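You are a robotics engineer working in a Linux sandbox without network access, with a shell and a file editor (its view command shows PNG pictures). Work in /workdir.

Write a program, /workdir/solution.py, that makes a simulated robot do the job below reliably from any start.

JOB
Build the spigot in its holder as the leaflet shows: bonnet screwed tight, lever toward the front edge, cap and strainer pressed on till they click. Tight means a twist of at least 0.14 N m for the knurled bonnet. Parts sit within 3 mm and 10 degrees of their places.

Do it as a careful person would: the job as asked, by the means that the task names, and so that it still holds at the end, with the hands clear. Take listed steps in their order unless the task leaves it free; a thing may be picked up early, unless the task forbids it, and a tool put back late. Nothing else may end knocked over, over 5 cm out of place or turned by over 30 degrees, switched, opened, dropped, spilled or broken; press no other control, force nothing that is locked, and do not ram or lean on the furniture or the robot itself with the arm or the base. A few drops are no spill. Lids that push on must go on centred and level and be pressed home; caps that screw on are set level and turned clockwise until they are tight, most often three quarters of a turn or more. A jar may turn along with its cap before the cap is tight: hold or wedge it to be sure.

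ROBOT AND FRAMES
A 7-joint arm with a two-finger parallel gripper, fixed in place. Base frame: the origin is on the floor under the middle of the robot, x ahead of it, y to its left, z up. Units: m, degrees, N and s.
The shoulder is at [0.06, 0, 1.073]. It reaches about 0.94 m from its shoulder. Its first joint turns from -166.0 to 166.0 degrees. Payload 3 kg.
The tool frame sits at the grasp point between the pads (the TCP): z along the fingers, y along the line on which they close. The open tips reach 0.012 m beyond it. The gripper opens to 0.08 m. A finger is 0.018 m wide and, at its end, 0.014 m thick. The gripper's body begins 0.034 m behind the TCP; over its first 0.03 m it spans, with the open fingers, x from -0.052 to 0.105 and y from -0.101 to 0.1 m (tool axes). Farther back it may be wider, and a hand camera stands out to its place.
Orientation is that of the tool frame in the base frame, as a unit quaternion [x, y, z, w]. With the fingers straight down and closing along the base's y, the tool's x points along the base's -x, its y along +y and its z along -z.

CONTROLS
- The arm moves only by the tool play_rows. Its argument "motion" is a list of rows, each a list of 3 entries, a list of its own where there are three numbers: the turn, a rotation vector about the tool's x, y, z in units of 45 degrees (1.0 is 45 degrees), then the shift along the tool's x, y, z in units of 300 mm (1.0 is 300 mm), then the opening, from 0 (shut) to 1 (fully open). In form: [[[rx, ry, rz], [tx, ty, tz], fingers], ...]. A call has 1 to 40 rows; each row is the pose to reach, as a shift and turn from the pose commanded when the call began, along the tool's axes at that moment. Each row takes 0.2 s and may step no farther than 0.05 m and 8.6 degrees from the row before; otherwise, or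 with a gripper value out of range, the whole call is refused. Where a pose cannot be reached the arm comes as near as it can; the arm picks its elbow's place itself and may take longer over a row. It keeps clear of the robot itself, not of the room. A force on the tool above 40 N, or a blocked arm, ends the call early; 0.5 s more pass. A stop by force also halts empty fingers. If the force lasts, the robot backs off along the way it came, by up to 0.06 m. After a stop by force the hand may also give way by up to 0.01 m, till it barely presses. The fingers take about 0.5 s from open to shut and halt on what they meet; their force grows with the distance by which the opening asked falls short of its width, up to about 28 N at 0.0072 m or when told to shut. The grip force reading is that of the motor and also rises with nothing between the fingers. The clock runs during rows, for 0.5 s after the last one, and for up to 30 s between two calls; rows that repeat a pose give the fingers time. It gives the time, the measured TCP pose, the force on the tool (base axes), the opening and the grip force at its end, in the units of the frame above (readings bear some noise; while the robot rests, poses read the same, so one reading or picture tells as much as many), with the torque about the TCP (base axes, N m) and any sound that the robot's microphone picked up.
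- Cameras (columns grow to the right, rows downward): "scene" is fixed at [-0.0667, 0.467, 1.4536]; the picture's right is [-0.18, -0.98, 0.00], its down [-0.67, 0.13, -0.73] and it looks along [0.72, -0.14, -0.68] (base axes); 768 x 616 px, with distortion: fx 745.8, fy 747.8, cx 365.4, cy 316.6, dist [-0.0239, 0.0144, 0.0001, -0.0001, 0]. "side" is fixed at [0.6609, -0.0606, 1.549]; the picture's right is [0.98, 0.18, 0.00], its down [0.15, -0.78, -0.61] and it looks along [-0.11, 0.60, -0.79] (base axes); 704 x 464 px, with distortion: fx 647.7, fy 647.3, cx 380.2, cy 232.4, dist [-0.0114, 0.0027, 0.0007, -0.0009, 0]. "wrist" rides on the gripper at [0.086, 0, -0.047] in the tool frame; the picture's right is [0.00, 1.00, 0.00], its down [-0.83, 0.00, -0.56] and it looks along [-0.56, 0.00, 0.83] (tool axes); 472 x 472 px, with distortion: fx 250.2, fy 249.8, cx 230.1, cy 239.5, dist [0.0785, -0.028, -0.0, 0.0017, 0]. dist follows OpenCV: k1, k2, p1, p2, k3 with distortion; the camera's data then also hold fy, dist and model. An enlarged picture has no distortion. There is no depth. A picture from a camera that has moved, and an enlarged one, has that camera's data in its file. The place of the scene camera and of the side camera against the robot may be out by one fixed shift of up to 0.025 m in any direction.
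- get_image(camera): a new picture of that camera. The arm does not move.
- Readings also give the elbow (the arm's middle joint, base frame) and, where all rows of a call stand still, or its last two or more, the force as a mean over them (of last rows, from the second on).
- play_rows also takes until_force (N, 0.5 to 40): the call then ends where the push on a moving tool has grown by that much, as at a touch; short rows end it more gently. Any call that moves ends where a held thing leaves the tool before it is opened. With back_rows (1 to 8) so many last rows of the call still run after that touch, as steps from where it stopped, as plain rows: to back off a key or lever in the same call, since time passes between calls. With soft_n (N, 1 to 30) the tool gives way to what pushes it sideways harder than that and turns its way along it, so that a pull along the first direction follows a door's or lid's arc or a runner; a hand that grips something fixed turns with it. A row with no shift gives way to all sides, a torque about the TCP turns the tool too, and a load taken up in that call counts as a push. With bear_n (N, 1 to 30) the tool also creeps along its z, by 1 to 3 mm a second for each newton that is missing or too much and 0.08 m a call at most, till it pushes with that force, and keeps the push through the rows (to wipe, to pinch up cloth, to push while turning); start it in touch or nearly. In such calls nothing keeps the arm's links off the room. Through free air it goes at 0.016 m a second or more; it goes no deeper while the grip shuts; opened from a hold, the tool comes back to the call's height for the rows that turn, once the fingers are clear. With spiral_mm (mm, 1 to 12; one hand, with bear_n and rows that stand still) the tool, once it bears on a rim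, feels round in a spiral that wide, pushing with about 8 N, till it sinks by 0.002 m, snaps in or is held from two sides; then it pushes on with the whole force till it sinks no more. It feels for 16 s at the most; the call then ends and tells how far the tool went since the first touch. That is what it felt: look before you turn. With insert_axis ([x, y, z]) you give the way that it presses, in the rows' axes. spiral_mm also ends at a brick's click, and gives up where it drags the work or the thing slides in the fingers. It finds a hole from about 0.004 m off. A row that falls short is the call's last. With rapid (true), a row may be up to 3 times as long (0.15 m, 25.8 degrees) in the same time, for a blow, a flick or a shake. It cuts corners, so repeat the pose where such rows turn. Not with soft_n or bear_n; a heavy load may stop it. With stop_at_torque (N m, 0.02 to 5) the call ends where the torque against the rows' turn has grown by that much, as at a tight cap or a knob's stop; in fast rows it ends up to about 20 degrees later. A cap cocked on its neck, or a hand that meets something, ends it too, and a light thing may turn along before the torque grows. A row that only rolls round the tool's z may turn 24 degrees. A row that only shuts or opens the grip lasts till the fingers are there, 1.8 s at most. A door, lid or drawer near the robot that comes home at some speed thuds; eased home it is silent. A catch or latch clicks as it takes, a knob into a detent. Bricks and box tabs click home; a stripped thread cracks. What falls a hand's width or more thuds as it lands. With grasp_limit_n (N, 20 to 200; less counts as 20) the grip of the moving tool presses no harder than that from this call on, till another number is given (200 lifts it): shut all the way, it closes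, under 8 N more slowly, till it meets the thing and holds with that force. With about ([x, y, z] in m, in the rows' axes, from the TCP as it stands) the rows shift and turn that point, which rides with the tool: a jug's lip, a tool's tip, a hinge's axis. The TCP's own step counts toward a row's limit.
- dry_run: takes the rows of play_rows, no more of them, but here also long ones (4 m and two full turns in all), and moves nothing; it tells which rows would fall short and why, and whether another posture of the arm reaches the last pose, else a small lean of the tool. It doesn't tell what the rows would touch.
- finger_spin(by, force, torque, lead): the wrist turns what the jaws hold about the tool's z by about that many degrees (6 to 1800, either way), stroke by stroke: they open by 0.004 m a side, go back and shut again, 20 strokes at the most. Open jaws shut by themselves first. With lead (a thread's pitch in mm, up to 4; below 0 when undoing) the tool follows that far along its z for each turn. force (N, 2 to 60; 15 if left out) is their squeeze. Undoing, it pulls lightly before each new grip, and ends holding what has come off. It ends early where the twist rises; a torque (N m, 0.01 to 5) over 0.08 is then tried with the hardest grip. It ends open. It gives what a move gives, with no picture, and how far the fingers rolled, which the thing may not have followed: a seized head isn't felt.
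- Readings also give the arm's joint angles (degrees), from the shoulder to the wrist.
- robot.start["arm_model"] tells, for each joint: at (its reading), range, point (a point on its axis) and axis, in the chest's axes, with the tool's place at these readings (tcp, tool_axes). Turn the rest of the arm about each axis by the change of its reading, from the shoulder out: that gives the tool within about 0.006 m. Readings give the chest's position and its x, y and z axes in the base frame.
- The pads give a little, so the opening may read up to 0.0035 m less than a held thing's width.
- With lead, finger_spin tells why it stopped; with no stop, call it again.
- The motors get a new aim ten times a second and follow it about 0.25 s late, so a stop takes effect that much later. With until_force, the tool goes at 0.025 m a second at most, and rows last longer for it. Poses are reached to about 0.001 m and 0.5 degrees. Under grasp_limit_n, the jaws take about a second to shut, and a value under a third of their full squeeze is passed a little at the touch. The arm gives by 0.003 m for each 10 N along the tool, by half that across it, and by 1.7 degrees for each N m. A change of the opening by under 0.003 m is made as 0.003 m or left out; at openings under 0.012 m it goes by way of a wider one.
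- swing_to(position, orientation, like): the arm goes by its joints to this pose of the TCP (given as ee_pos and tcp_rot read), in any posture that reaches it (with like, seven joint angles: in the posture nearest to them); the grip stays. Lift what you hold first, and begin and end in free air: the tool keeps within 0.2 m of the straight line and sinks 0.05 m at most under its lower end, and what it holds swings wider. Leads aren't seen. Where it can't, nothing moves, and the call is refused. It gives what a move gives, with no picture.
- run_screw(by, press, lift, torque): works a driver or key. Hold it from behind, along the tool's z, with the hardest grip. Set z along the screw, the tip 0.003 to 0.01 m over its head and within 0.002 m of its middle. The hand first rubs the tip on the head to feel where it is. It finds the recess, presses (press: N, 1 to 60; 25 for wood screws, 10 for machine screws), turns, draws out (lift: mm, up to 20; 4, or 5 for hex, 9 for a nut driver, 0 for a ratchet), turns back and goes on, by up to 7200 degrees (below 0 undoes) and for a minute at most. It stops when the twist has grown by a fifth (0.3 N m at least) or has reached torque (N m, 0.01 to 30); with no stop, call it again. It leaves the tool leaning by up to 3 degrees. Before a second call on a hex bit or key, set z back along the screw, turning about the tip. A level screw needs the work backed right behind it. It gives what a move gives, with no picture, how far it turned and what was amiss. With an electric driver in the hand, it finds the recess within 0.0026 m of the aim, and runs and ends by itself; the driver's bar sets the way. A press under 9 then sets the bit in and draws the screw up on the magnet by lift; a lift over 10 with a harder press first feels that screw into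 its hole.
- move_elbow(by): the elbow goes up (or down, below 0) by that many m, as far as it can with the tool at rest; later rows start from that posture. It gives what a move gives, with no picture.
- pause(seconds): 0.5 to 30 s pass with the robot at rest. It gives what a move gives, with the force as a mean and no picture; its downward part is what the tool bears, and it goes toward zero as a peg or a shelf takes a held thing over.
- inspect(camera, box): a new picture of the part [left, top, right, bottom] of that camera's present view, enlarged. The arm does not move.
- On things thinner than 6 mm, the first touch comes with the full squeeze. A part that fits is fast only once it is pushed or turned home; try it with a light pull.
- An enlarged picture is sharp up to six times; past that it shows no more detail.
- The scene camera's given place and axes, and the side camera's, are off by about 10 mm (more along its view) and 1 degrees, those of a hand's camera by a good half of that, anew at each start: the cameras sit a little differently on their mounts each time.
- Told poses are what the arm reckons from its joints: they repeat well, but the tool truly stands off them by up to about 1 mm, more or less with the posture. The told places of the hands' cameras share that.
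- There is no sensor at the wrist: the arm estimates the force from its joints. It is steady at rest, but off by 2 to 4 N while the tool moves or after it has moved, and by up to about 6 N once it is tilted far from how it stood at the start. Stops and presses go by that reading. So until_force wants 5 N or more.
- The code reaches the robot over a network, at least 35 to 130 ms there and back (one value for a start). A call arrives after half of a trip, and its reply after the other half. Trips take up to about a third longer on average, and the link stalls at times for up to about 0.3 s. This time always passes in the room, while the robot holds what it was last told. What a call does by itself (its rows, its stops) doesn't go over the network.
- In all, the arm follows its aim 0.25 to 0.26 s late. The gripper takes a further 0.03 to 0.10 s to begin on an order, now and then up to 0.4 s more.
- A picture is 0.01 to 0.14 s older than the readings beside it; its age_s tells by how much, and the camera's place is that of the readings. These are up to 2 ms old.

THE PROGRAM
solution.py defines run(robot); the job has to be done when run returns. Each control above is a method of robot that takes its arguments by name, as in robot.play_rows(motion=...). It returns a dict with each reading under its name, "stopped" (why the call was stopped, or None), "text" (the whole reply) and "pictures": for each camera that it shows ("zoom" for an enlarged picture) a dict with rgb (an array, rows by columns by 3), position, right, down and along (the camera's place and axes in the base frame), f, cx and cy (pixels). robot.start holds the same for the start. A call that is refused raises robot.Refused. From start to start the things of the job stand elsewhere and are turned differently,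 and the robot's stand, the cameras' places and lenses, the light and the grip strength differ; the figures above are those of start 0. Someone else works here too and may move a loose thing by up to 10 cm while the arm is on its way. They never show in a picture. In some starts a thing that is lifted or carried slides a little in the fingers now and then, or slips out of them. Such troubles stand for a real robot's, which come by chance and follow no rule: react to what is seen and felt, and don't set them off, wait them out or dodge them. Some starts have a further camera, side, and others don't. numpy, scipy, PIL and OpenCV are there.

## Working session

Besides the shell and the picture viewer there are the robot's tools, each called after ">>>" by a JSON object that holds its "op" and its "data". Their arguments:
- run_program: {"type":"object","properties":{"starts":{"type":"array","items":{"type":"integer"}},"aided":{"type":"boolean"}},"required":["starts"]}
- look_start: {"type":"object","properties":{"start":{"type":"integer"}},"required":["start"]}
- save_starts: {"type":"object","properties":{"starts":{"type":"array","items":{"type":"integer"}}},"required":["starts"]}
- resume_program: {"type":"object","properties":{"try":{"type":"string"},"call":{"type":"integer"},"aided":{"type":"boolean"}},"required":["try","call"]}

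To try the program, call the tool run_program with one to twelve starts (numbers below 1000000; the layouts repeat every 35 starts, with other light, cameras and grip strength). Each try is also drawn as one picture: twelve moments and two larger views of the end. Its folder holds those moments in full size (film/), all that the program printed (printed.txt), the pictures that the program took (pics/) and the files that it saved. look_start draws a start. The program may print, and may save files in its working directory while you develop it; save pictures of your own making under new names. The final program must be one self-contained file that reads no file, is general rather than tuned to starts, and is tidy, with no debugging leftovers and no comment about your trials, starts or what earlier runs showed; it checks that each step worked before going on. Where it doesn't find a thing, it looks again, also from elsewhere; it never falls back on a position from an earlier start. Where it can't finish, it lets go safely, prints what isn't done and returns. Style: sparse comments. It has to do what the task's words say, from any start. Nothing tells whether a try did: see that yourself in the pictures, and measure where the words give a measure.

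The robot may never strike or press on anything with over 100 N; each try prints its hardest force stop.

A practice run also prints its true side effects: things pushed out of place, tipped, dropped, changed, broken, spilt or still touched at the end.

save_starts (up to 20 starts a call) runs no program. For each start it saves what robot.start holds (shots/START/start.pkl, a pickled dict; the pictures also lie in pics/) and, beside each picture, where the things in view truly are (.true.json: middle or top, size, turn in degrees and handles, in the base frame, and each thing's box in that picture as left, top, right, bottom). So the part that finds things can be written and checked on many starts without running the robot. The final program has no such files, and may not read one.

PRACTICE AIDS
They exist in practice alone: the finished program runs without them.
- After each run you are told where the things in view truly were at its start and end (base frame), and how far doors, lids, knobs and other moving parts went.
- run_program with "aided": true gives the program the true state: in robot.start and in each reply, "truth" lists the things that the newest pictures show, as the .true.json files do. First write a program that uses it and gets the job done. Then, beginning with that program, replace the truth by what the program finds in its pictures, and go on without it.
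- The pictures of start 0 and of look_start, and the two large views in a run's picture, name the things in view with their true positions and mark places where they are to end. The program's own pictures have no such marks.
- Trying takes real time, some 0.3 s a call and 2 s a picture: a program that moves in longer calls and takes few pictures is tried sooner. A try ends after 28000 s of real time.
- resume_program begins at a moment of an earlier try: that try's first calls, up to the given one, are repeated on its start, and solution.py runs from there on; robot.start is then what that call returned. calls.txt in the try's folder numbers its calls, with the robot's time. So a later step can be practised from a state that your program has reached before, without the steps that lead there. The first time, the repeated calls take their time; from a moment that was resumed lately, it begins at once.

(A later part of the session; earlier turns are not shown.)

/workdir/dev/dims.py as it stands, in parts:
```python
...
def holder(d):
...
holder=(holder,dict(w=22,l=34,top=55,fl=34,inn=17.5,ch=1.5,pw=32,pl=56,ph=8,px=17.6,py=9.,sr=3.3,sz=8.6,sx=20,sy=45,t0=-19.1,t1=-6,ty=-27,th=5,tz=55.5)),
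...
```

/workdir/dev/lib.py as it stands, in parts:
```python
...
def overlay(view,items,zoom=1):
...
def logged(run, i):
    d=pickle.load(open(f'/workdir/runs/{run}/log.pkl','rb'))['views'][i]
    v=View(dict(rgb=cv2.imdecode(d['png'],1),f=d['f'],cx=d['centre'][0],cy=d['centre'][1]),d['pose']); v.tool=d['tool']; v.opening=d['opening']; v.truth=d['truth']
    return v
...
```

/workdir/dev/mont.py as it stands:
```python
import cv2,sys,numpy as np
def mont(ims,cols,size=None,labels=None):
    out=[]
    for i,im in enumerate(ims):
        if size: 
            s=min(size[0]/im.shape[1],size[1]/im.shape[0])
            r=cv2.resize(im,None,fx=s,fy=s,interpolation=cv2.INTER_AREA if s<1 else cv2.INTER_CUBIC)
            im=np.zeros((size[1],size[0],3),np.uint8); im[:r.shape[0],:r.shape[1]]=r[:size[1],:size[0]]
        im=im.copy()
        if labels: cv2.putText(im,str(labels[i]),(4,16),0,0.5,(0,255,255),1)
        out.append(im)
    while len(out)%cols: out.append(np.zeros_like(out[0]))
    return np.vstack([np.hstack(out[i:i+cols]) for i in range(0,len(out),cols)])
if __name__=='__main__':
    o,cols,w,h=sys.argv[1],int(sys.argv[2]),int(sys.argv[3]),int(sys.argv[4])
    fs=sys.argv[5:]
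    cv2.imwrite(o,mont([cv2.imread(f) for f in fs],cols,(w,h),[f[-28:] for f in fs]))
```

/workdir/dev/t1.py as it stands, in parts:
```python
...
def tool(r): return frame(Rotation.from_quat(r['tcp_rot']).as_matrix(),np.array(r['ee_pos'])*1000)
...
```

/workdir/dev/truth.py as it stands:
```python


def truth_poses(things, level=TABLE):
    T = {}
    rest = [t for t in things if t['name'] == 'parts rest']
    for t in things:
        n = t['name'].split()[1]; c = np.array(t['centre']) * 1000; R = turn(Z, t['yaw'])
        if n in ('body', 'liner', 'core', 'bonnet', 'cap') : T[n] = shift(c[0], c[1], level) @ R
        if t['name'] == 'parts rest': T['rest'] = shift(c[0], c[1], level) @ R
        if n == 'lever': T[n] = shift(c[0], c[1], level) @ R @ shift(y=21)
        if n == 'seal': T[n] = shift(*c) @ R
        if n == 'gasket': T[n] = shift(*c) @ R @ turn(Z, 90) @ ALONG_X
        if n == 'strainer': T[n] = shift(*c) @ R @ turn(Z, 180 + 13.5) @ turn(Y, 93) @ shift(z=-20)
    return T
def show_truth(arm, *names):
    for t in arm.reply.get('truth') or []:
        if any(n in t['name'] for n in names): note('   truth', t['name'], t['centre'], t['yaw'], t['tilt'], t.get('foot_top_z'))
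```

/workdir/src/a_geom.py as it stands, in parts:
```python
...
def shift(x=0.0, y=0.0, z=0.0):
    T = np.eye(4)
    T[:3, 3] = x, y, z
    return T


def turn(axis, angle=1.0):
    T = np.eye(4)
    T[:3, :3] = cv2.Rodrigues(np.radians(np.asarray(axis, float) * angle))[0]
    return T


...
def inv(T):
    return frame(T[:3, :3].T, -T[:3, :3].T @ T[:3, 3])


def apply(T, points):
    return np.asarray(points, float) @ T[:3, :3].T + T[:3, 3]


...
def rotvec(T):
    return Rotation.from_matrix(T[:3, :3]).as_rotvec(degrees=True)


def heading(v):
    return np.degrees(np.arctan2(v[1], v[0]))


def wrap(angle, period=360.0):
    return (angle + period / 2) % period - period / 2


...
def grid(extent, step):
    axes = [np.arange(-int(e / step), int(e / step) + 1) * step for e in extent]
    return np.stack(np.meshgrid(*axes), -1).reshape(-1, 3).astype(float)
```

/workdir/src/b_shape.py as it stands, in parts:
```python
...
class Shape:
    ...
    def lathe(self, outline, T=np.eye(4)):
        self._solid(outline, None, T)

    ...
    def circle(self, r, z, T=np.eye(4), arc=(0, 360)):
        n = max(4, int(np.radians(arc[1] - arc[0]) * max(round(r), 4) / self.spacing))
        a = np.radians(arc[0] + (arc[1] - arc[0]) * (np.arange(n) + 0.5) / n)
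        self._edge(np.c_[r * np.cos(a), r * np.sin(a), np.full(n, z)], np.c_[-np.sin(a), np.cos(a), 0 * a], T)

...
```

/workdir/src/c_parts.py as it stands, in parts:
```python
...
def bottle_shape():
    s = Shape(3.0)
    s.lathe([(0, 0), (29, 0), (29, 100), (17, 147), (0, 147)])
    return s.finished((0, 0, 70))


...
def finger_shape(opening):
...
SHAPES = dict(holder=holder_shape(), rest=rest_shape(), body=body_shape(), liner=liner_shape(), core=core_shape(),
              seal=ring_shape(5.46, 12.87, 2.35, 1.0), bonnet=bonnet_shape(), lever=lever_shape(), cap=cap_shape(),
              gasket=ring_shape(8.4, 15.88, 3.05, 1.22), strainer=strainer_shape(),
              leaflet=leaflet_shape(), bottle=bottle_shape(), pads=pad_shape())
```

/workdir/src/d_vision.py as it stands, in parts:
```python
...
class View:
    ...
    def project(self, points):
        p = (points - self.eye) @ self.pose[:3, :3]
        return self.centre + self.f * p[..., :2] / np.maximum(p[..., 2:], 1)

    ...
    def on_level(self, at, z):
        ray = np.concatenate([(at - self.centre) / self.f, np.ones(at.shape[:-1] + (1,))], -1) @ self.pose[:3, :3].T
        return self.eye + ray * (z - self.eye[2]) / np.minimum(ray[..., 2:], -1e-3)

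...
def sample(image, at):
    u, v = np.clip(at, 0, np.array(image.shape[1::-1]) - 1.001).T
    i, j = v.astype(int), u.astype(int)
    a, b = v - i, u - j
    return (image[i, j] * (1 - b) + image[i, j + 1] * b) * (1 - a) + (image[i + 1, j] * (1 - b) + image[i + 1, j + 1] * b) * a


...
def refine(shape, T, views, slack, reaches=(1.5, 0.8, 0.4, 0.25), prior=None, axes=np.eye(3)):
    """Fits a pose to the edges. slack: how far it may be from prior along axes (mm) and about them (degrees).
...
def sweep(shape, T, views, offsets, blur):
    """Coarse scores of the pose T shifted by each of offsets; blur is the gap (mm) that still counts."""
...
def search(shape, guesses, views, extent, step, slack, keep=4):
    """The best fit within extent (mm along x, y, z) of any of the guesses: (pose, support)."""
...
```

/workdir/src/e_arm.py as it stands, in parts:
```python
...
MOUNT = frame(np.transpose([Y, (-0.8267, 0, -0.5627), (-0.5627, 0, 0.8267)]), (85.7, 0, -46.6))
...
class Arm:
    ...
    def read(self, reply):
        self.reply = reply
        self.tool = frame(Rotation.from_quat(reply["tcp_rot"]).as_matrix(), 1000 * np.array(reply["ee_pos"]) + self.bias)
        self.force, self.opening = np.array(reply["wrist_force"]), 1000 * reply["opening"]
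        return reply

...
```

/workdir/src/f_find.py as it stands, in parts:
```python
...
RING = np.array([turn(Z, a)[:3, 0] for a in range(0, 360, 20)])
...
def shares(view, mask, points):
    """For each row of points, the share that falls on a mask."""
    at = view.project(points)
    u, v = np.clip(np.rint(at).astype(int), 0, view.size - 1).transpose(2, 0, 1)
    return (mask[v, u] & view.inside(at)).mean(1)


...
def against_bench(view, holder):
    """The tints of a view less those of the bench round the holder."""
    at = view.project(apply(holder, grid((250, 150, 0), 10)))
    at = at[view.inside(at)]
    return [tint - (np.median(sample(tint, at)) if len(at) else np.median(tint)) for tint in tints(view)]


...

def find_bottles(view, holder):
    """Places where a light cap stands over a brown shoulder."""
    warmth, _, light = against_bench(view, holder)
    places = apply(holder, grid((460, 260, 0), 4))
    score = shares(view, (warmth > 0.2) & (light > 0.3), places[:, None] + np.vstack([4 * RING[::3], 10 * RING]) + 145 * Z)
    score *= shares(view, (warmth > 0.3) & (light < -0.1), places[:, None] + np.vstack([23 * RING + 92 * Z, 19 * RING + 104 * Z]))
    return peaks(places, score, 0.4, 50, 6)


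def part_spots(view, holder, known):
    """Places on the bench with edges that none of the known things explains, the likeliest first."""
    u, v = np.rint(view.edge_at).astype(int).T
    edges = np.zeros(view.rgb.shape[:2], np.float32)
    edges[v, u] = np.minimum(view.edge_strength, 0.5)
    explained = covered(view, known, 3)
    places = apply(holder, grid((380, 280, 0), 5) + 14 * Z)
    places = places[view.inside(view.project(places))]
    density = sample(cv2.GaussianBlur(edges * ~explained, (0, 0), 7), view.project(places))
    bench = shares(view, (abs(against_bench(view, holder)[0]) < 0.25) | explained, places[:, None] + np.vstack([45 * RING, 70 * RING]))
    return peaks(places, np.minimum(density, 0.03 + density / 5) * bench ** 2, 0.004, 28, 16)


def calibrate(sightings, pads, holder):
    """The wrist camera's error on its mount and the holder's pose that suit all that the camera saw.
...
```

View /workdir/v/m1.png

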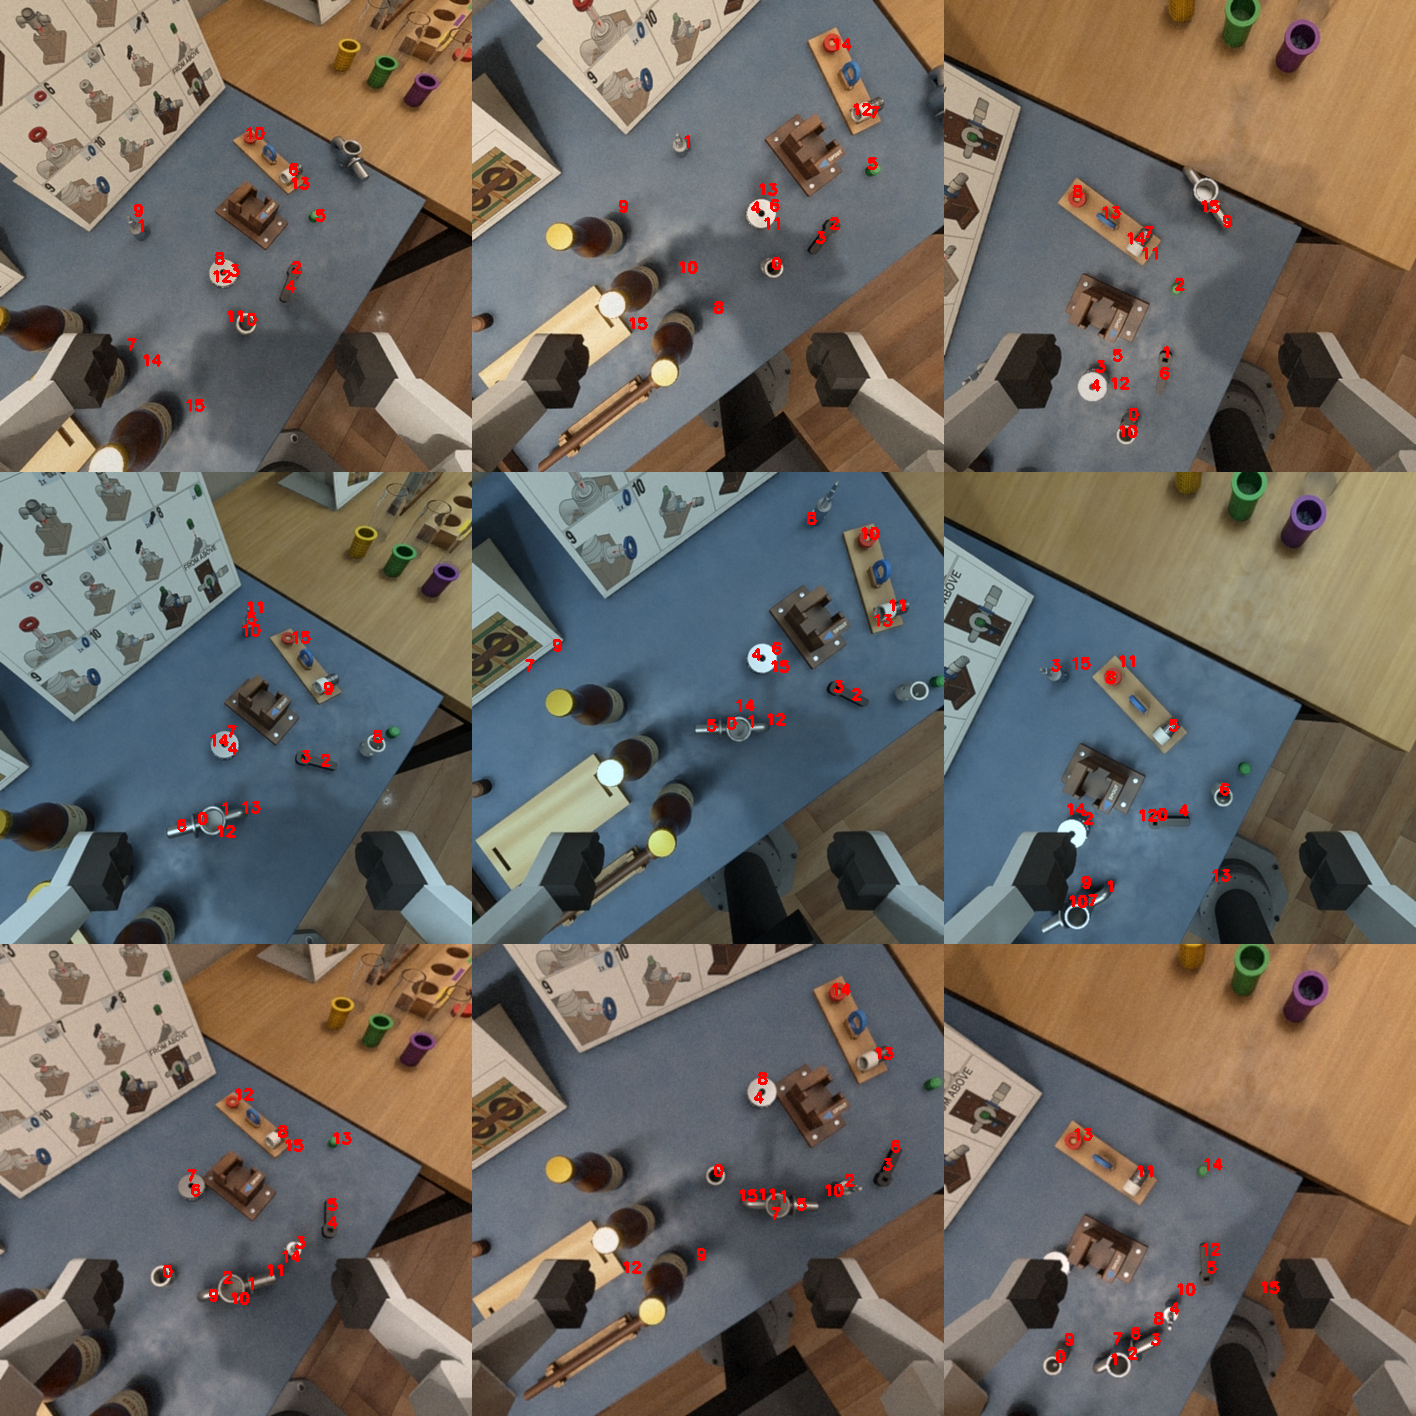

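```bash
cd /workdir && python3 - <<'E'
p='src/c_parts.py'; s=open(p).read()
s=s.replace("(17, 147), (0, 147)])\n","(17, 147), (0, 147)])\n    s.circle(13.5, 147.1)\n")
s=s.replace("s.lathe([(0, 0), (29, 0), (29, 100), (17, 147), (0, 147)])\n    s.circle(13.5, 147.1)","s.lathe([(0, 0), (29, 0), (29, 100), (17, 145), (0, 145)])\n    s.circle(13.5, 145)")
open(p,'w').write(s)
p='src/f_find.py'; s=open(p).read()
a=s.index("def find_bottles"); b=s.index("def part_spots")
s=s[:a]+'''def find_bottles(view, holder):
    """Places where a light, round cap stands over a dark shoulder, as seen from above."""
    warmth, _, light = against_bench(view, holder)
    centre = view.on_level(view.centre, holder[2, 3])
    offsets = grid((220, 220, 0), 2)
    places = (centre + offsets)[:, None]
    score = sweep(SHAPES["bottle"], shift(*centre), [view], offsets, 3.5)
    score *= shares(view, (warmth > 0.15) & (light > 0.3), places + np.vstack([4 * RING[::3], 10 * RING[::2]]) + 145 * Z)
    score *= np.minimum(shares(view, (warmth > 0.25) & (light < 0.1), places + 22 * RING + 80 * Z), 0.4)
    return peaks(places[:, 0], score, 0.12, 50, 6)


'''+s[b:]
open(p,'w').write(s)
E
cat > dev/t15.py <<'E'
exec(open('dev/lib.py').read()); exec(open('dev/truth.py').read())
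_p=peaks
def peaks(places,score,*a):
    r=_p(places,score,0.04,50,5); print('   ',[round(float(score[np.linalg.norm(places-p,axis=1).argmin()]),2) for p in r],end=' '); return r
for s in [0,1,3,4,5,6,7,8,9,11]:
    run=f'030_start{s}'; d=pickle.load(open(f'runs/{run}/log.pkl','rb')); H=d['poses']['holder']
    B=apply(H,[(-312,y,0) for y in (-90,-5,80)])
    R=[t for v in d['views'] for t in v['truth'] or [] if t['name']=='parts rest'][0]
    for i in d['tags']['over']:
        v=logged(run,i); v.pose=v.tool@MOUNT@d['he']; t0=time.time()
        bs=find_bottles(v,H); print(s,'bott',[int(min(np.hypot(*(b-x)[:2]) for x in B)) for b in bs],'%.1f'%(time.time()-t0),end=' '); t0=time.time()
        T,sc=search(SHAPES['rest'],[H@turn(Z,a) for a in range(0,180,6)],[v],(330,330,0),5,(10,10,0,0,0,10))
        print('rest %.2f'%sc,(T[:2,3]-1000*np.array(R['centre'][:2])).round(),round(wrap(heading(T[:3,0])-R['yaw'],180)),'%.1f'%(time.time()-t0))
E
python3 dev/t15.py
cat > dev/t16.py <<'E'
exec(open('dev/lib.py').read()); exec(open('dev/truth.py').read())
N=('body','liner','core','bonnet','lever','cap'); C={}
for s in [0,1,3,4,5,6,7,8,9,11]:
    run=f'030_start{s}'; d=pickle.load(open(f'runs/{run}/log.pkl','rb')); H=d['poses']['holder']
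    for n in N:
        for i in d['tags'].get('zoom '+n,[]):
            v=logged(run,i); v.pose=v.tool@MOUNT@d['he']; c=v.on_level(v.size/2-.5,754); c[2]=H[2,3]; t0=time.time()
            v.screens=[(finger_shape(80),v.tool,1)]
            for m in N:
                yaws=range(0,360,10) if m in('body','lever') else range(0,180,45) if m=='core' else (0,)
                T,sc=search(SHAPES[m],[shift(*c)@turn(Z,a)@shift(*-SHAPES[m].middle*(1,1,0)) for a in yaws],[v],(32,32,0),2,(10,10,1,0,0,20 if len(yaws)>1 else 0),keep=3)
                C.setdefault((n,m),[]).append(sc)
print('last time',time.time()-t0)
for n in N: print(n,'true',np.round(C[n,n],2).tolist(),'| worst false:',{m:round(max(C[n,m]),2) for m in N if m!=n})
E
python3 dev/t16.py | sed 's/np.float64//g'
```

```text
    [0.24, 0.1, 0.08, 0.06, 0.06] 0 bott [0, 0, 110, 130, 237] 0.4 rest 0.59 [-88. 433.] -1 6.3
    [0.07, 0.06, 0.04] 0 bott [432, 481, 383] 0.3 rest 0.91 [0. 0.] 0 6.2
    [0.28, 0.26, 0.07, 0.06, 0.06] 1 bott [0, 0, 108, 1, 168] 0.3 rest 0.83 [0. 3.] 1 6.3
    [] 1 bott [] 0.3 rest 0.86 [-0.  3.] 1 6.1
    [0.27, 0.26, 0.15, 0.07, 0.06] 3 bott [1, 0, 1, 169, 109] 0.3 rest 0.77 [-0.  1.] 0 6.5
    [0.1] 3 bott [299] 0.3 rest 0.85 [-1.  0.] 0 6.8
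    [0.26, 0.23, 0.12, 0.09, 0.08] 4 bott [1, 1, 0, 215, 172] 0.3 rest 0.86 [2. 1.] 0 6.7
    [0.04] 4 bott [429] 0.3 rest 0.89 [2. 1.] 0 6.3
    [0.27, 0.23, 0.08, 0.05, 0.04] 5 bott [0, 0, 155, 224, 180] 0.3 rest 0.83 [ 1. -1.] 0 6.5
    [0.04] 5 bott [553] 0.3 rest 0.90 [ 1. -1.] 0 6.3
    [0.27, 0.23, 0.08, 0.06, 0.05] 6 bott [1, 0, 163, 110, 26] 0.3 rest 0.89 [0. 2.] 0 6.5
    [0.05, 0.04] 6 bott [442, 469] 0.3 rest 0.92 [0. 2.] 0 6.5
    [0.26, 0.25, 0.24, 0.08, 0.06] 7 bott [0, 1, 1, 215, 83] 0.3 rest 0.60 [ 2. 13.] -1 6.4
    [] 7 bott [] 0.3 rest 0.86 [-0.  2.] 0 6.5
    [0.25, 0.1, 0.07, 0.06, 0.05] 8 bott [1, 0, 76, 1, 243] 0.3 rest 0.83 [1. 1.] 0 6.8
    [] 8 bott [] 0.3 rest 0.88 [1. 2.] 0 6.2
    [0.26, 0.26, 0.22, 0.05, 0.04] 9 bott [0, 0, 0, 311, 110] 0.3 rest 0.77 [-0.  0.] 0 6.3
    [0.05] 9 bott [295] 0.3 rest 0.88 [-1.  1.] 0 6.2
    [0.25, 0.23, 0.05, 0.05] 11 bott [1, 0, 111, 1] 0.3 rest 0.82 [0. 2.] 0 6.7
    [0.04] 11 bott [435] 0.3 rest 0.87 [0. 2.] 0 6.1
last time 1.4763712882995605
body true [0.76, 0.84, 0.62, 0.55, 0.28, 0.79, 0.71, 0.5, 0.53, 0.81] | worst false: {'liner': (0.22), 'core': (0.23), 'bonnet': (0.24), 'lever': (0.36), 'cap': (0.26)}
liner true [0.67, 0.72, 0.73, 0.64, 0.78, 0.61, 0.63, 0.68, 0.6, 0.26] | worst false: {'body': (0.16), 'core': (0.23), 'bonnet': (0.21), 'lever': (0.24), 'cap': (0.28)}
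core true [0.74, 0.69, 0.6, 0.68, 0.69, 0.69, 0.64, 0.69, 0.72, 0.67] | worst false: {'body': (0.11), 'liner': (0.18), 'bonnet': (0.14), 'lever': (0.21), 'cap': (0.24)}
bonnet true [0.83, 0.79, 0.72, 0.81, 0.78, 0.84, 0.73, 0.82, 0.79, 0.83] | worst false: {'body': (0.12), 'liner': (0.17), 'core': (0.14), 'lever': (0.36), 'cap': (0.21)}
lever true [0.88, 0.88, 0.86, 0.83, 0.86, 0.8, 0.78, 0.89, 0.77, 0.78] | worst false: {'body': (0.1), 'liner': (0.2), 'core': (0.21), 'bonnet': (0.13), 'cap': (0.33)}
cap true [0.9, 0.89, 0.86, 0.88, 0.91, 0.88, 0.81, 0.88, 0.88, 0.91] | worst false: {'body': (0.1), 'liner': (0.14), 'core': (0.19), 'bonnet': (0.14), 'lever': (0.32)}
```

```bash
cd /workdir && cat > dev/t15.py <<'E'
exec(open('dev/lib.py').read()); exec(open('dev/truth.py').read())
ims=[]
for s in [0,1,3,4,5,6,7,8,9,11]:
    run=f'030_start{s}'; d=pickle.load(open(f'runs/{run}/log.pkl','rb')); H=d['poses']['holder']
    B=apply(H,[(-312,y,0) for y in (-90,-5,80)])
    i=d['tags']['over'][0]
    view=logged(run,i); view.pose=view.tool@MOUNT@d['he']
    warmth,_,light=against_bench(view,H); out=[]
    for b in B:
        places=b[None,None]
        e=sweep(SHAPES['bottle'],shift(*b),[view],grid((2,2,0),1),3.5).max()
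        cap=view.project(b+np.vstack([4 * RING[::3], 10 * RING[::2]]) + 145 * Z); sh=view.project(b+22*RING+80*Z)
        out.append('e%.2f cap w%.2f l%.2f sh w%.2f l%.2f'%(e,np.median(sample(warmth,cap)),np.median(sample(light,cap)),np.median(sample(warmth,sh)),np.median(sample(light,sh))))
        c=view.project(b+110*Z).astype(int); im=overlay(view,[(SHAPES['bottle'],shift(*b))],3); 
        ims.append(cv2.getRectSubPix(im,(240,240),(float(3*c[0]),float(3*c[1]))))
    print(s,' | '.join(out))
cv2.imwrite('v/m1.png',mont(ims,9,(180,180)))
E
python3 dev/t15.py
```

```text
0 e0.64 cap w0.19 l0.47 sh w0.64 l-0.50 | e0.64 cap w0.13 l0.49 sh w0.63 l-0.72 | e0.64 cap w0.75 l0.28 sh w0.62 l-0.59
1 e0.67 cap w0.38 l0.62 sh w0.50 l-0.45 | e0.61 cap w0.13 l0.68 sh w0.59 l-0.66 | e0.69 cap w0.77 l0.44 sh w0.63 l-0.45
3 e0.73 cap w1.00 l0.55 sh w0.72 l-0.55 | e0.67 cap w0.29 l0.87 sh w0.59 l-0.76 | e0.70 cap w1.29 l0.32 sh w0.65 l-0.58
4 e0.68 cap w0.94 l0.58 sh w0.75 l-0.73 | e0.65 cap w0.31 l0.85 sh w0.61 l-0.76 | e0.70 cap w1.29 l0.30 sh w0.74 l-0.71
5 e0.66 cap w1.25 l0.43 sh w0.80 l-0.71 | e0.66 cap w0.42 l0.85 sh w0.66 l-0.85 | e0.72 cap w1.35 l0.20 sh w0.74 l-0.65
6 e0.67 cap w0.70 l0.59 sh w0.61 l-0.62 | e0.66 cap w0.11 l0.81 sh w0.64 l-0.72 | e0.68 cap w1.06 l0.40 sh w0.70 l-0.65
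7 e0.71 cap w0.66 l0.70 sh w0.72 l-0.42 | e0.66 cap w0.20 l0.87 sh w0.60 l-0.69 | e0.71 cap w1.20 l0.40 sh w0.68 l-0.54
8 e0.70 cap w0.78 l0.49 sh w0.68 l-0.62 | e0.60 cap w0.15 l0.72 sh w0.64 l-0.73 | e0.71 cap w1.22 l0.24 sh w0.71 l-0.67
9 e0.68 cap w0.54 l0.71 sh w0.57 l-0.42 | e0.59 cap w0.29 l0.79 sh w0.65 l-0.54 | e0.68 cap w0.93 l0.57 sh w0.65 l-0.52
11 e0.67 cap w0.95 l0.47 sh w0.78 l-0.57 | e0.64 cap w0.23 l0.78 sh w0.68 l-0.83 | e0.67 cap w1.29 l0.25 sh w0.74 l-0.61
```

View /workdir/v/m1.png

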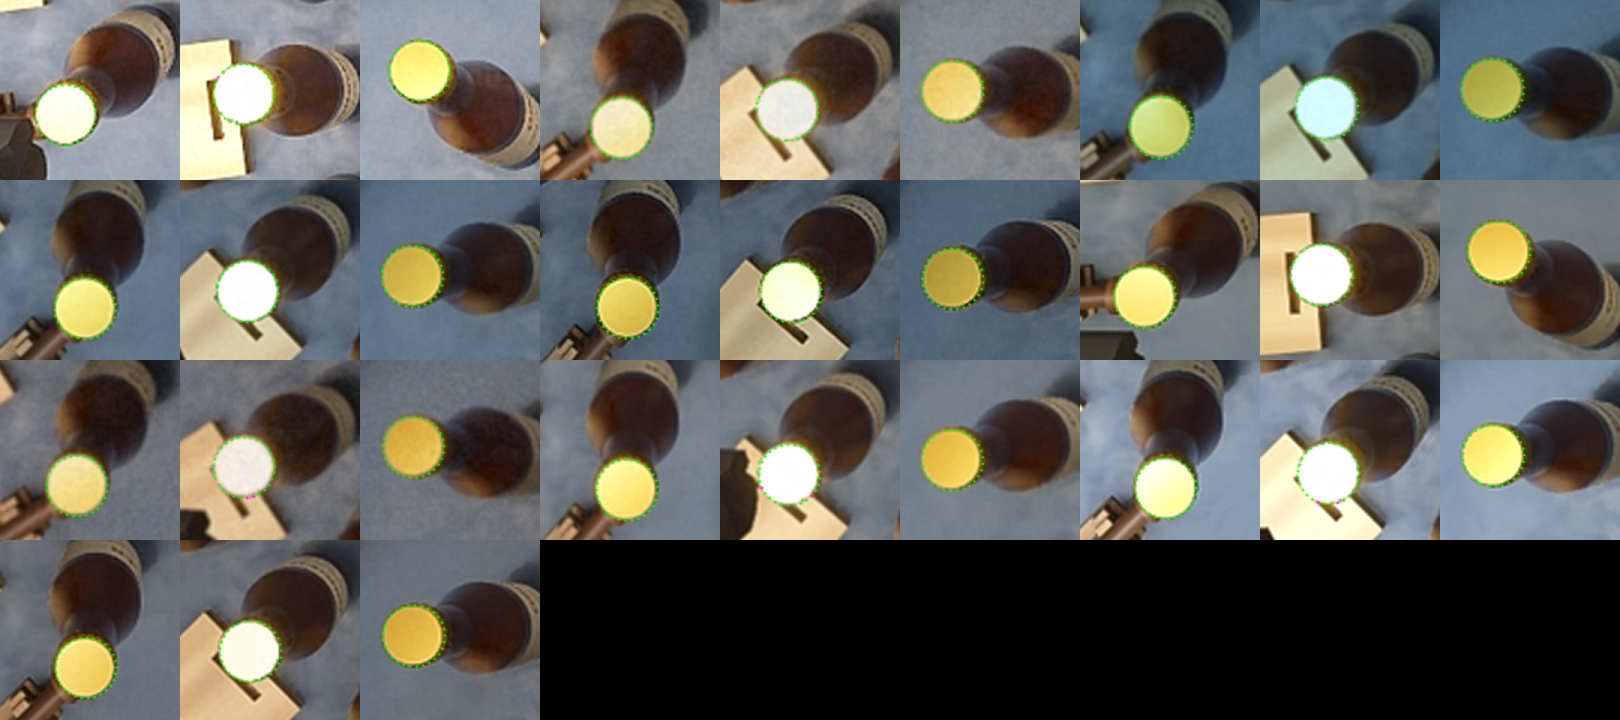

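```bash
cd /workdir && python3 - <<'E'
p='src/f_find.py'; s=open(p).read()
s=s.replace("(warmth > 0.15) & (light > 0.3), places","light > 0, places")
s=s.replace("np.minimum(shares(view, (warmth > 0.25) & (light < 0.1), places + 22 * RING + 80 * Z), 0.4)","shares(view, (warmth > 0.3) & (light < -0.15), places + 18 * RING + 80 * Z)")
s=s.replace("score, 0.12, 50, 6)","score, 0.33, 50, 6)")
open(p,'w').write(s)
E
cat > dev/t15.py <<'E'
exec(open('dev/lib.py').read()); exec(open('dev/truth.py').read())
_p=peaks
def peaks(places,score,*a):
    r=_p(places,score,0.1,50,5); print('   ',[round(float(score[np.linalg.norm(places-p,axis=1).argmin()]),2) for p in r],end=' '); return r
for s in [0,1,3,4,5,6,7,8,9,11]:
    run=f'030_start{s}'; d=pickle.load(open(f'runs/{run}/log.pkl','rb')); H=d['poses']['holder']
    B=apply(H,[(-312,y,0) for y in (-90,-5,80)])
    for i in d['tags']['over']:
        v=logged(run,i); v.pose=v.tool@MOUNT@d['he']; t0=time.time()
        bs=find_bottles(v,H); print(s,'bott',[int(min(np.hypot(*(b-x)[:2]) for x in B)) for b in bs],end=' ')
    print()
    # calibration with the pads, from scratch
    sight=[];T=d['sightings']; idx=[d['tags']['holder'][-1]]+d['tags']['calib']
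    vs=[logged(run,i) for i in idx]
    for v in vs: v.pose=v.tool@MOUNT@d['he']; v.screens=[(finger_shape(80),v.tool,3)]
    sight=[(v,refine(SHAPES['holder'],H,[v],(10,10,10,2,2,2))) for v in vs]; sight=[(v,f[0]) for v,f in sight if f[1]>.45]
    pv=[logged(run,i) for i in d['tags']['finger'][:2]]
    for v in pv: v.pose=v.tool@MOUNT
    t0=time.time(); P,sc=search(SHAPES['pads'],[pv[0].tool],pv,(12,12,12),1.5,(10,10,10,1,1,1))
    pads=[(v,P) for v in pv]
    for name,sub in ('all',sight),('4',sight[:1]+sight[-5:-2]),('3',sight[:1]+sight[-5:-3]),('1',sight[:1]):
        e,HH,m=calibrate(sub,pads,H); D=inv(d['he'])@e
        print('      ',name,len(sub),'pads %.2f'%sc,D[:3,3].round(2),rotvec(D).round(2),'level %.2f misfit %.2f'%(HH[2,3],m))
E
python3 dev/t15.py
```

```text
    [0.59, 0.45, 0.4, 0.11] 0 bott [0, 1, 1, 110]     [0.1] 0 bott [239] 
       all 8 pads 0.89 [ 0.23  0.29 -0.39] [ 0.04 -0.04 -0.02] level 740.09 misfit 1.11
       4 4 pads 0.89 [-0.15  0.37 -0.43] [ 0.06  0.1  -0.24] level 740.09 misfit 0.71
       3 3 pads 0.89 [-0.2   0.37 -0.49] [ 0.08  0.13 -0.23] level 740.31 misfit 0.59
       1 1 pads 0.89 [ 0.1   0.25 -0.37] [-0.02 -0.   -0.18] level 739.83 misfit 0.31
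    [0.55, 0.53, 0.47, 0.13, 0.11] 1 bott [0, 0, 0, 312, 210]     [0.12] 1 bott [439] 
       all 8 pads 0.88 [-0.27  0.22 -0.27] [0.04 0.05 0.03] level 740.41 misfit 1.11
       4 4 pads 0.88 [ 0.09  0.27 -0.34] [ 0.07 -0.06  0.37] level 740.38 misfit 0.87
       3 3 pads 0.88 [-0.18  0.31 -0.34] [ 0.09 -0.03  0.27] level 740.35 misfit 0.75
       1 1 pads 0.88 [-0.45  0.01 -0.25] [-0.11  0.01  0.15] level 739.70 misfit 0.15
    [0.56, 0.54, 0.5] 3 bott [1, 0, 0]     [] 3 bott [] 
       all 8 pads 0.86 [ 0.01  0.32 -0.47] [ 0.05 -0.   -0.  ] level 739.53 misfit 0.87
       4 4 pads 0.86 [ 0.02  0.31 -0.54] [0.04 0.02 0.01] level 739.59 misfit 0.56
       3 3 pads 0.86 [-0.04  0.32 -0.53] [ 0.04  0.02 -0.02] level 739.60 misfit 0.52
       1 1 pads 0.86 [ 0.1   0.26 -0.54] [ 0.01 -0.05  0.02] level 739.53 misfit 0.26
    [0.55, 0.54, 0.44, 0.16, 0.15] 4 bott [0, 1, 1, 125, 213]     [] 4 bott [] 
       all 8 pads 0.76 [-0.12  0.15 -0.16] [0.02 0.02 0.  ] level 739.56 misfit 0.88
       4 4 pads 0.76 [-0.22  0.24 -0.22] [ 0.05  0.05 -0.01] level 739.59 misfit 0.97
       3 3 pads 0.76 [-0.36  0.3  -0.4 ] [ 0.1   0.07 -0.05] level 739.78 misfit 0.90
       1 1 pads 0.76 [-0.36  0.28 -0.31] [ 0.13 -0.16 -0.34] level 739.74 misfit 0.37
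    [0.6, 0.56, 0.47, 0.12] 5 bott [1, 1, 2, 178]     [0.11, 0.11] 5 bott [425, 252] 
       all 8 pads 0.88 [-0.1   0.62 -0.73] [0.09 0.01 0.01] level 739.53 misfit 0.96
       4 4 pads 0.88 [-0.04  0.74 -0.85] [0.12 0.01 0.12] level 739.57 misfit 0.65
       3 3 pads 0.88 [-0.03  0.76 -0.87] [0.13 0.01 0.14] level 739.64 misfit 0.63
       1 1 pads 0.88 [-0.29  0.63 -0.86] [0.04 0.06 0.03] level 739.60 misfit 0.25
    [0.53, 0.48, 0.48] 6 bott [0, 0, 1]     [] 6 bott [] 
       all 8 pads 0.88 [ 0.09  0.19 -0.23] [ 0.03 -0.02 -0.01] level 739.85 misfit 0.74
       4 4 pads 0.88 [-0.06  0.19 -0.23] [ 0.01  0.02 -0.1 ] level 739.81 misfit 0.59
       3 3 pads 0.88 [-0.02  0.18 -0.3 ] [ 0.02  0.05 -0.04] level 739.92 misfit 0.42
       1 1 pads 0.88 [ 0.29  0.3  -0.3 ] [ 0.08 -0.1   0.01] level 739.84 misfit 0.27
    [0.55, 0.49, 0.49, 0.21, 0.2] 7 bott [0, 1, 1, 103, 215]     [] 7 bott [] 
       all 8 pads 0.88 [-0.15  0.07 -0.25] [0.01 0.03 0.  ] level 739.56 misfit 1.07
       4 4 pads 0.88 [-0.08 -0.01 -0.34] [-0.    0.01  0.03] level 739.59 misfit 0.75
       3 3 pads 0.88 [-0.24  0.06 -0.4 ] [ 0.04  0.02 -0.04] level 739.83 misfit 0.36
       1 1 pads 0.88 [-0.53 -0.14 -0.31] [-0.1   0.17 -0.06] level 739.50 misfit 0.27
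    [0.59, 0.59, 0.45, 0.12, 0.12] 8 bott [1, 1, 0, 79, 173]     [0.11] 8 bott [287] 
       all 8 pads 0.87 [-0.17  0.77 -1.03] [0.11 0.03 0.  ] level 738.88 misfit 1.30
       4 4 pads 0.87 [ 0.29  1.02 -1.11] [ 0.2  -0.08  0.26] level 738.89 misfit 0.89
       3 3 pads 0.87 [ 0.09  1.1  -1.24] [ 0.23 -0.05  0.18] level 739.11 misfit 0.80
       1 1 pads 0.87 [-0.19  0.91 -1.32] [ 0.13 -0.    0.06] level 739.32 misfit 0.41
    [0.51, 0.43, 0.42] 9 bott [0, 0, 0]     [0.12] 9 bott [355] 
       all 8 pads 0.88 [-0.13  0.47 -0.62] [0.07 0.02 0.  ] level 740.21 misfit 1.08
       4 4 pads 0.88 [-0.31  0.6  -0.66] [ 0.1   0.08 -0.  ] level 740.21 misfit 0.91
       3 3 pads 0.88 [-0.46  0.64 -0.76] [ 0.15  0.11 -0.06] level 740.48 misfit 0.63
       1 1 pads 0.88 [-0.07  0.46 -0.65] [ 0.02 -0.04  0.05] level 740.06 misfit 0.28
    [0.6, 0.53, 0.45, 0.1] 11 bott [1, 1, 0, 185]     [0.14] 11 bott [241] 
       all 8 pads 0.89 [-0.04  0.12 -0.1 ] [0.02 0.01 0.01] level 740.09 misfit 0.60
       4 4 pads 0.89 [-0.01  0.12 -0.11] [0.01 0.01 0.05] level 740.12 misfit 0.42
       3 3 pads 0.89 [ 0.1   0.09 -0.06] [-0.02 -0.01  0.11] level 740.07 misfit 0.35
       1 1 pads 0.89 [ 0.06  0.07 -0.06] [-0.04 -0.04  0.06] level 740.06 misfit 0.16
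```

```bash
cd /workdir && sed -i 's/score, 0.33, 50, 6)/score, 0.3, 50, 6)/' src/f_find.py; grep -h -i "twist\|rolled\|spin" runs/0[12]*/printed.txt | cut -c1-420 | head -14; grep -h "finger_spin" runs/0[12]*/calls.txt | sort | uniq | head -8 | cut -c1-250; grep -h -i "snap\|click" runs/0[12]*/printed.txt | cut -c1-300 | head -4; python3 - <<'E'
import pickle
d=pickle.load(open('/workdir/shots/0/start.pkl','rb')); print(d.keys()); print(d['arm_model']['range'])
E
```

```text
fingers rolled: 120.0
strokes: 2 None ['stopped', 'text', 'time_s', 'ee_pos', 'tcp_rot', 'wrist_force', 'mean force', 'moment', 'opening', 'grasp_force', 'joint angles', 'elbow', 'chest position', 'chest axes', 'fingers rolled', 'strokes', 'truth', 'pictures']
fingers rolled: 120.0
strokes: 2 None ['stopped', 'text', 'time_s', 'ee_pos', 'tcp_rot', 'wrist_force', 'mean force', 'moment', 'opening', 'grasp_force', 'joint angles', 'elbow', 'chest position', 'chest axes', 'fingers rolled', 'strokes', 'truth', 'pictures']
fingers rolled: 120.0
strokes: 2 None ['stopped', 'text', 'time_s', 'ee_pos', 'tcp_rot', 'wrist_force', 'mean force', 'moment', 'opening', 'grasp_force', 'joint angles', 'elbow', 'chest position', 'chest axes', 'fingers rolled', 'strokes', 'truth', 'pictures']
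fingers rolled: 120.0
strokes: 2 None ['stopped', 'text', 'time_s', 'ee_pos', 'tcp_rot', 'wrist_force', 'mean force', 'moment', 'opening', 'grasp_force', 'joint angles', 'elbow', 'chest position', 'chest axes', 'fingers rolled', 'strokes', 'truth', 'pictures']
fingers rolled: 120.0
strokes: 2 None ['stopped', 'text', 'time_s', 'ee_pos', 'tcp_rot', 'wrist_force', 'mean force', 'moment', 'opening', 'grasp_force', 'joint angles', 'elbow', 'chest position', 'chest axes', 'fingers rolled', 'strokes', 'truth', 'pictures']
fingers rolled: 120.0
strokes: 2 None ['stopped', 'text', 'time_s', 'ee_pos', 'tcp_rot', 'wrist_force', 'mean force', 'moment', 'opening', 'grasp_force', 'joint angles', 'elbow', 'chest position', 'chest axes', 'fingers rolled', 'strokes', 'truth', 'pictures']
fingers rolled: 120.0
strokes: 2 None ['stopped', 'text', 'time_s', 'ee_pos', 'tcp_rot', 'wrist_force', 'mean force', 'moment', 'opening', 'grasp_force', 'joint angles', 'elbow', 'chest position', 'chest axes', 'fingers rolled', 'strokes', 'truth', 'pictures']
181 191.4 s finger_spin
183 206.8 s finger_spin
185 222.4 s finger_spin
187 237.5 s finger_spin
189 252.6 s finger_spin
191 267.6 s finger_spin
193 282.7 s finger_spin
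195 299.4 s finger_spin
 108 p11 probe -12.00 [-1.81 -0.42 -1.77 | -0.08 0.23 0.16] [-1.9, -3.8, 17.2] [0.18, 0.0, -0.01] None ['heard: snap']
  78 p3 probe -2.00 [-0.59 -0.19 0.18 | 0.37 0.31 0.16] [3.8, -4.6, 0.0] [0.49, -0.02, 0.03] None ['heard: snap']
  78 p3 snap
dict_keys(['stopped', 'text', 'time_s', 'ee_pos', 'tcp_rot', 'wrist_force', 'moment', 'opening', 'grasp_force', 'joint angles', 'elbow', 'chest position', 'chest axes', 'pictures', 'arm_model'])
[[-164.0, 164.0], [-99.0, 99.0], [-164.0, 164.0], [6.0, 174.0], [-164.0, 164.0], [-33.0, 179.0], [-209.0, 119.0]]
```

```bash
cd /workdir && for f in $(grep -l "finger_spin" runs/0[12]*/calls.txt); do d=$(dirname $f); echo == $d; tail -n 32 $d/printed.txt | cut -c1-200 | grep -v "^time\|^ee_pos\|^tcp_rot\|^elbow\|^chest\|^mean\|^strokes" | tail -n 14; done | head -70
```

```text
== runs/019_start0
 126 p8    truth valve liner [0.595, 0.474, 0.795] 133.00 1 [0.78, 0.81]
 126 p8    truth valve core [0.595, 0.474, 0.811] 132.00 0 [0.778, 0.844]
 126 p8    truth stem seal [0.596, 0.474, 0.812] -48.00 1 [0.81, 0.815]
 126 p8    truth knurled bonnet [0.595, 0.473, 0.813] -164.00 0 [0.803, 0.823]
wrist_force: [2.0, -3.9, 0.7]
moment: [0.28, 0.15, 0.01]
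opening: 0.0632
grasp_force: 0.0
fingers rolled: 120.0
 155 p9    truth spigot body [0.595, 0.473, 0.792] -47.00 0 [0.774, 0.81]
 155 p9    truth valve liner [0.596, 0.473, 0.794] 131.00 0 [0.779, 0.809]
 155 p9    truth valve core [0.596, 0.473, 0.811] 40.00 0 [0.778, 0.844]
 155 p9    truth stem seal [0.596, 0.472, 0.812] -144.00 0 [0.809, 0.814]
 155 p9    truth knurled bonnet [0.595, 0.473, 0.812] 84.00 0 [0.802, 0.822]
== runs/020_start0
 191 p3    truth valve core [0.595, 0.473, 0.811] -28.00 0 [0.778, 0.844]
 191 p3    truth knurled bonnet [0.595, 0.473, 0.812] -31.00 0 [0.802, 0.822]
180 0.25 time_s: 349.9; ee_pos: [0.5958, 0.4727, 0.8199]; tcp_rot: [0.014, 1.0, 0.0, 0.004]; wrist_force: [0.8, -1.6, 0.9]; mean force: [0.71, -1.72, 0.86]; moment: [0.07, -0.03, 0.09]; opening: 0.062
 208 p4    truth spigot body [0.595, 0.473, 0.792] -44.00 0 [0.774, 0.81]
 208 p4    truth valve core [0.596, 0.473, 0.811] -28.00 0 [0.778, 0.844]
 208 p4    truth knurled bonnet [0.595, 0.473, 0.812] -36.00 0 [0.802, 0.822]
180 0.5 time_s: 367.8; ee_pos: [0.5954, 0.4725, 0.82]; tcp_rot: [0.509, 0.861, -0.002, 0.005]; wrist_force: [1.0, -2.7, -0.5]; mean force: [0.75, -2.81, -0.44]; moment: [0.24, 0.04, -0.01]; opening: 0
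 233 p5    truth spigot body [0.595, 0.473, 0.792] -47.00 0 [0.774, 0.81]
 233 p5    truth valve core [0.596, 0.473, 0.811] -33.00 0 [0.778, 0.844]
 233 p5    truth knurled bonnet [0.595, 0.473, 0.812] -47.00 0 [0.802, 0.822]
180 1.0 time_s: 392.0; ee_pos: [0.5961, 0.4718, 0.8199]; tcp_rot: [0.507, 0.862, -0.005, 0.006]; wrist_force: [2.5, -2.9, 0.9]; mean force: [2.57, -3.07, 0.86]; moment: [0.23, 0.19, -0.03]; opening: 0
 266 p6    truth spigot body [0.596, 0.472, 0.792] -47.00 0 [0.774, 0.81]
 266 p6    truth valve core [0.596, 0.472, 0.811] -33.00 0 [0.778, 0.844]
 266 p6    truth knurled bonnet [0.596, 0.472, 0.812] -47.00 0 [0.802, 0.822]
== runs/022_start0
 161 p9 probe 13.00 [0.53 -0.34 13.20 | 0.14 0.12 -0.25] [1.4, -1.4, 0.7] [0.1, 0.06, 0.2] None []
 162 p9 probe 11.00 [0.05 0.19 12.50 | 0.14 0.12 -0.25] [1.6, -1.4, 2.8] [0.09, 0.01, 0.22] None []
 163 p9 probe 9.00 [-0.12 0.36 12.40 | 0.26 0.10 -0.25] [0.9, -1.9, 6.5] [0.1, 0.04, 0.19] None []
 165 p9 probe 6.00 [-0.37 0.73 12.30 | 0.27 0.22 -0.25] [-0.4, -2.1, 11.5] [0.06, 0.09, 0.2] None []
 167 p9 probe 3.00 [-0.15 0.94 12.00 | 0.51 0.30 -0.25] [-0.2, -3.2, 16.0] [0.07, 0.09, 0.19] None []
 169 p9 probe 1.00 [-0.30 1.15 12.00 | 0.40 0.32 -0.25] [-2.4, -3.7, 18.4] [0.07, 0.14, 0.22] None []
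 170 p9 probe 0.00 [-0.69 1.24 12.00 | 0.40 0.32 -0.14] [-3.2, -4.9, 21.9] [0.03, 0.18, 0.2] None []
 172 p9 probe -1.00 [-0.76 1.39 12.00 | 0.51 0.30 -0.25] [-2.6, -4.3, 21.1] [0.04, 0.18, 0.23] None []
 174 p9 probe -2.00 [-0.64 1.18 11.90 | 0.64 0.40 -0.25] [-1.9, -3.7, 22.4] [0.0, 0.1, 0.25] None []
 175 p9 probe -4.00 [-0.80 1.35 11.80 | 0.75 0.39 -0.25] [-2.6, -4.3, 25.6] [-0.01, 0.13, 0.2] None []
 176 p10 in hand [0.81 -0.06 13.80 | z -0.020 -0.009 -1.000 yaw -90.6] 0.79 change (tool axes) [0.06, 0.02, -0.15] [-0.14, 0.67, 0.6] open 19.20
 176 p10    truth valve core [0.597, 0.473, 0.811] -34.00 1 [0.778, 0.844]
 176 p10    truth spigot lever [0.576, 0.469, 0.84] -77.00 0 [0.834, 0.846]
 176 p10 STATE lever time 427.00
== runs/023_start0
  89 p11 probe 1.00 [-0.62 -0.07 1.93 | -0.02 -0.13 0.05] [0.0, -2.5, 2.1] [0.25, -0.02, 0.11] None []
  91 p11 probe 0.00 [-0.90 -0.12 1.93 | -0.02 -0.13 0.05] [-0.2, -2.6, 4.0] [0.25, -0.03, 0.09] None []
  92 p11 probe -1.00 [-1.16 -0.31 1.63 | -0.03 -0.12 0.16] [-0.7, -3.2, 5.9] [0.25, 0.0, 0.1] None []
  94 p11 probe -2.00 [-1.30 -0.34 1.63 | -0.03 -0.12 0.16] [-1.5, -4.0, 7.9] [0.21, 0.0, 0.1] None []
  96 p11 probe -3.00 [-1.27 -0.15 1.53 | -0.14 -0.10 0.15] [-1.2, -3.0, 9.0] [0.2, 0.01, 0.09] None []
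  99 p11 probe -4.00 [-1.75 -0.40 1.53 | -0.01 -0.01 0.16] [-2.4, -4.3, 11.3] [0.14, -0.02, 0.03] None []
 101 p11 probe -6.00 [-1.62 -0.54 1.43 | -0.10 0.12 0.16] [-1.4, -4.0, 13.7] [0.21, -0.02, 0.05] None []
 103 p11 probe -8.00 [-2.14 -0.42 1.03 | -0.10 0.12 0.16] [-2.8, -4.1, 16.1] [0.2, -0.07, 0.02] None []
 106 p11 probe -10.00 [-2.40 -0.61 -0.57 | -0.10 0.12 0.16] [-1.6, -5.0, 17.0] [0.2, -0.03, 0.07] None []
 108 p11 probe -12.00 [-1.81 -0.42 -1.77 | -0.08 0.23 0.16] [-1.9, -3.8, 17.2] [0.18, 0.0, -0.01] None ['heard: snap']
 109 p12 in hand [-1.96 0.20 15.06 | z 0.184 -0.019 -0.983 yaw 15.3] 0.31 change (tool axes) [0.75, 0.3, -0.22] [-0.94, -0.57, -0.18] open 16.00
 109 p12    truth valve core [0.597, 0.472, 0.811] -51.00 1 [0.778, 0.844]
 109 p12    truth spigot lever [0.58, 0.459, 0.829] -51.00 2 [0.822, 0.835]
 109 p12    truth stem cap [0.597, 0.473, 0.843] -148.00 1 [0.835, 0.85]
== runs/024_start0
 107 p4 in hand [7.51 -0.99 6.75 | z -0.943 -0.010 -0.332 yaw -179.5] 0.32 change (tool axes) [-1.73, -0.07, 1.2] [-0.09, 1.06, 0.25] open 27.20
 109 p5 in hand [6.60 -0.94 7.43 | z -0.947 -0.013 -0.322 yaw -179.5] 0.34 change (tool axes) [-0.92, 0.05, 0.68] [-0.06, 0.62, 0.16] open 27.20
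Traceback (most recent call last):
  File "solution.py", line 1157, in run
    b.pick('gasket'); goal = b.approach('gasket'); b.dump('abovegasket')
```

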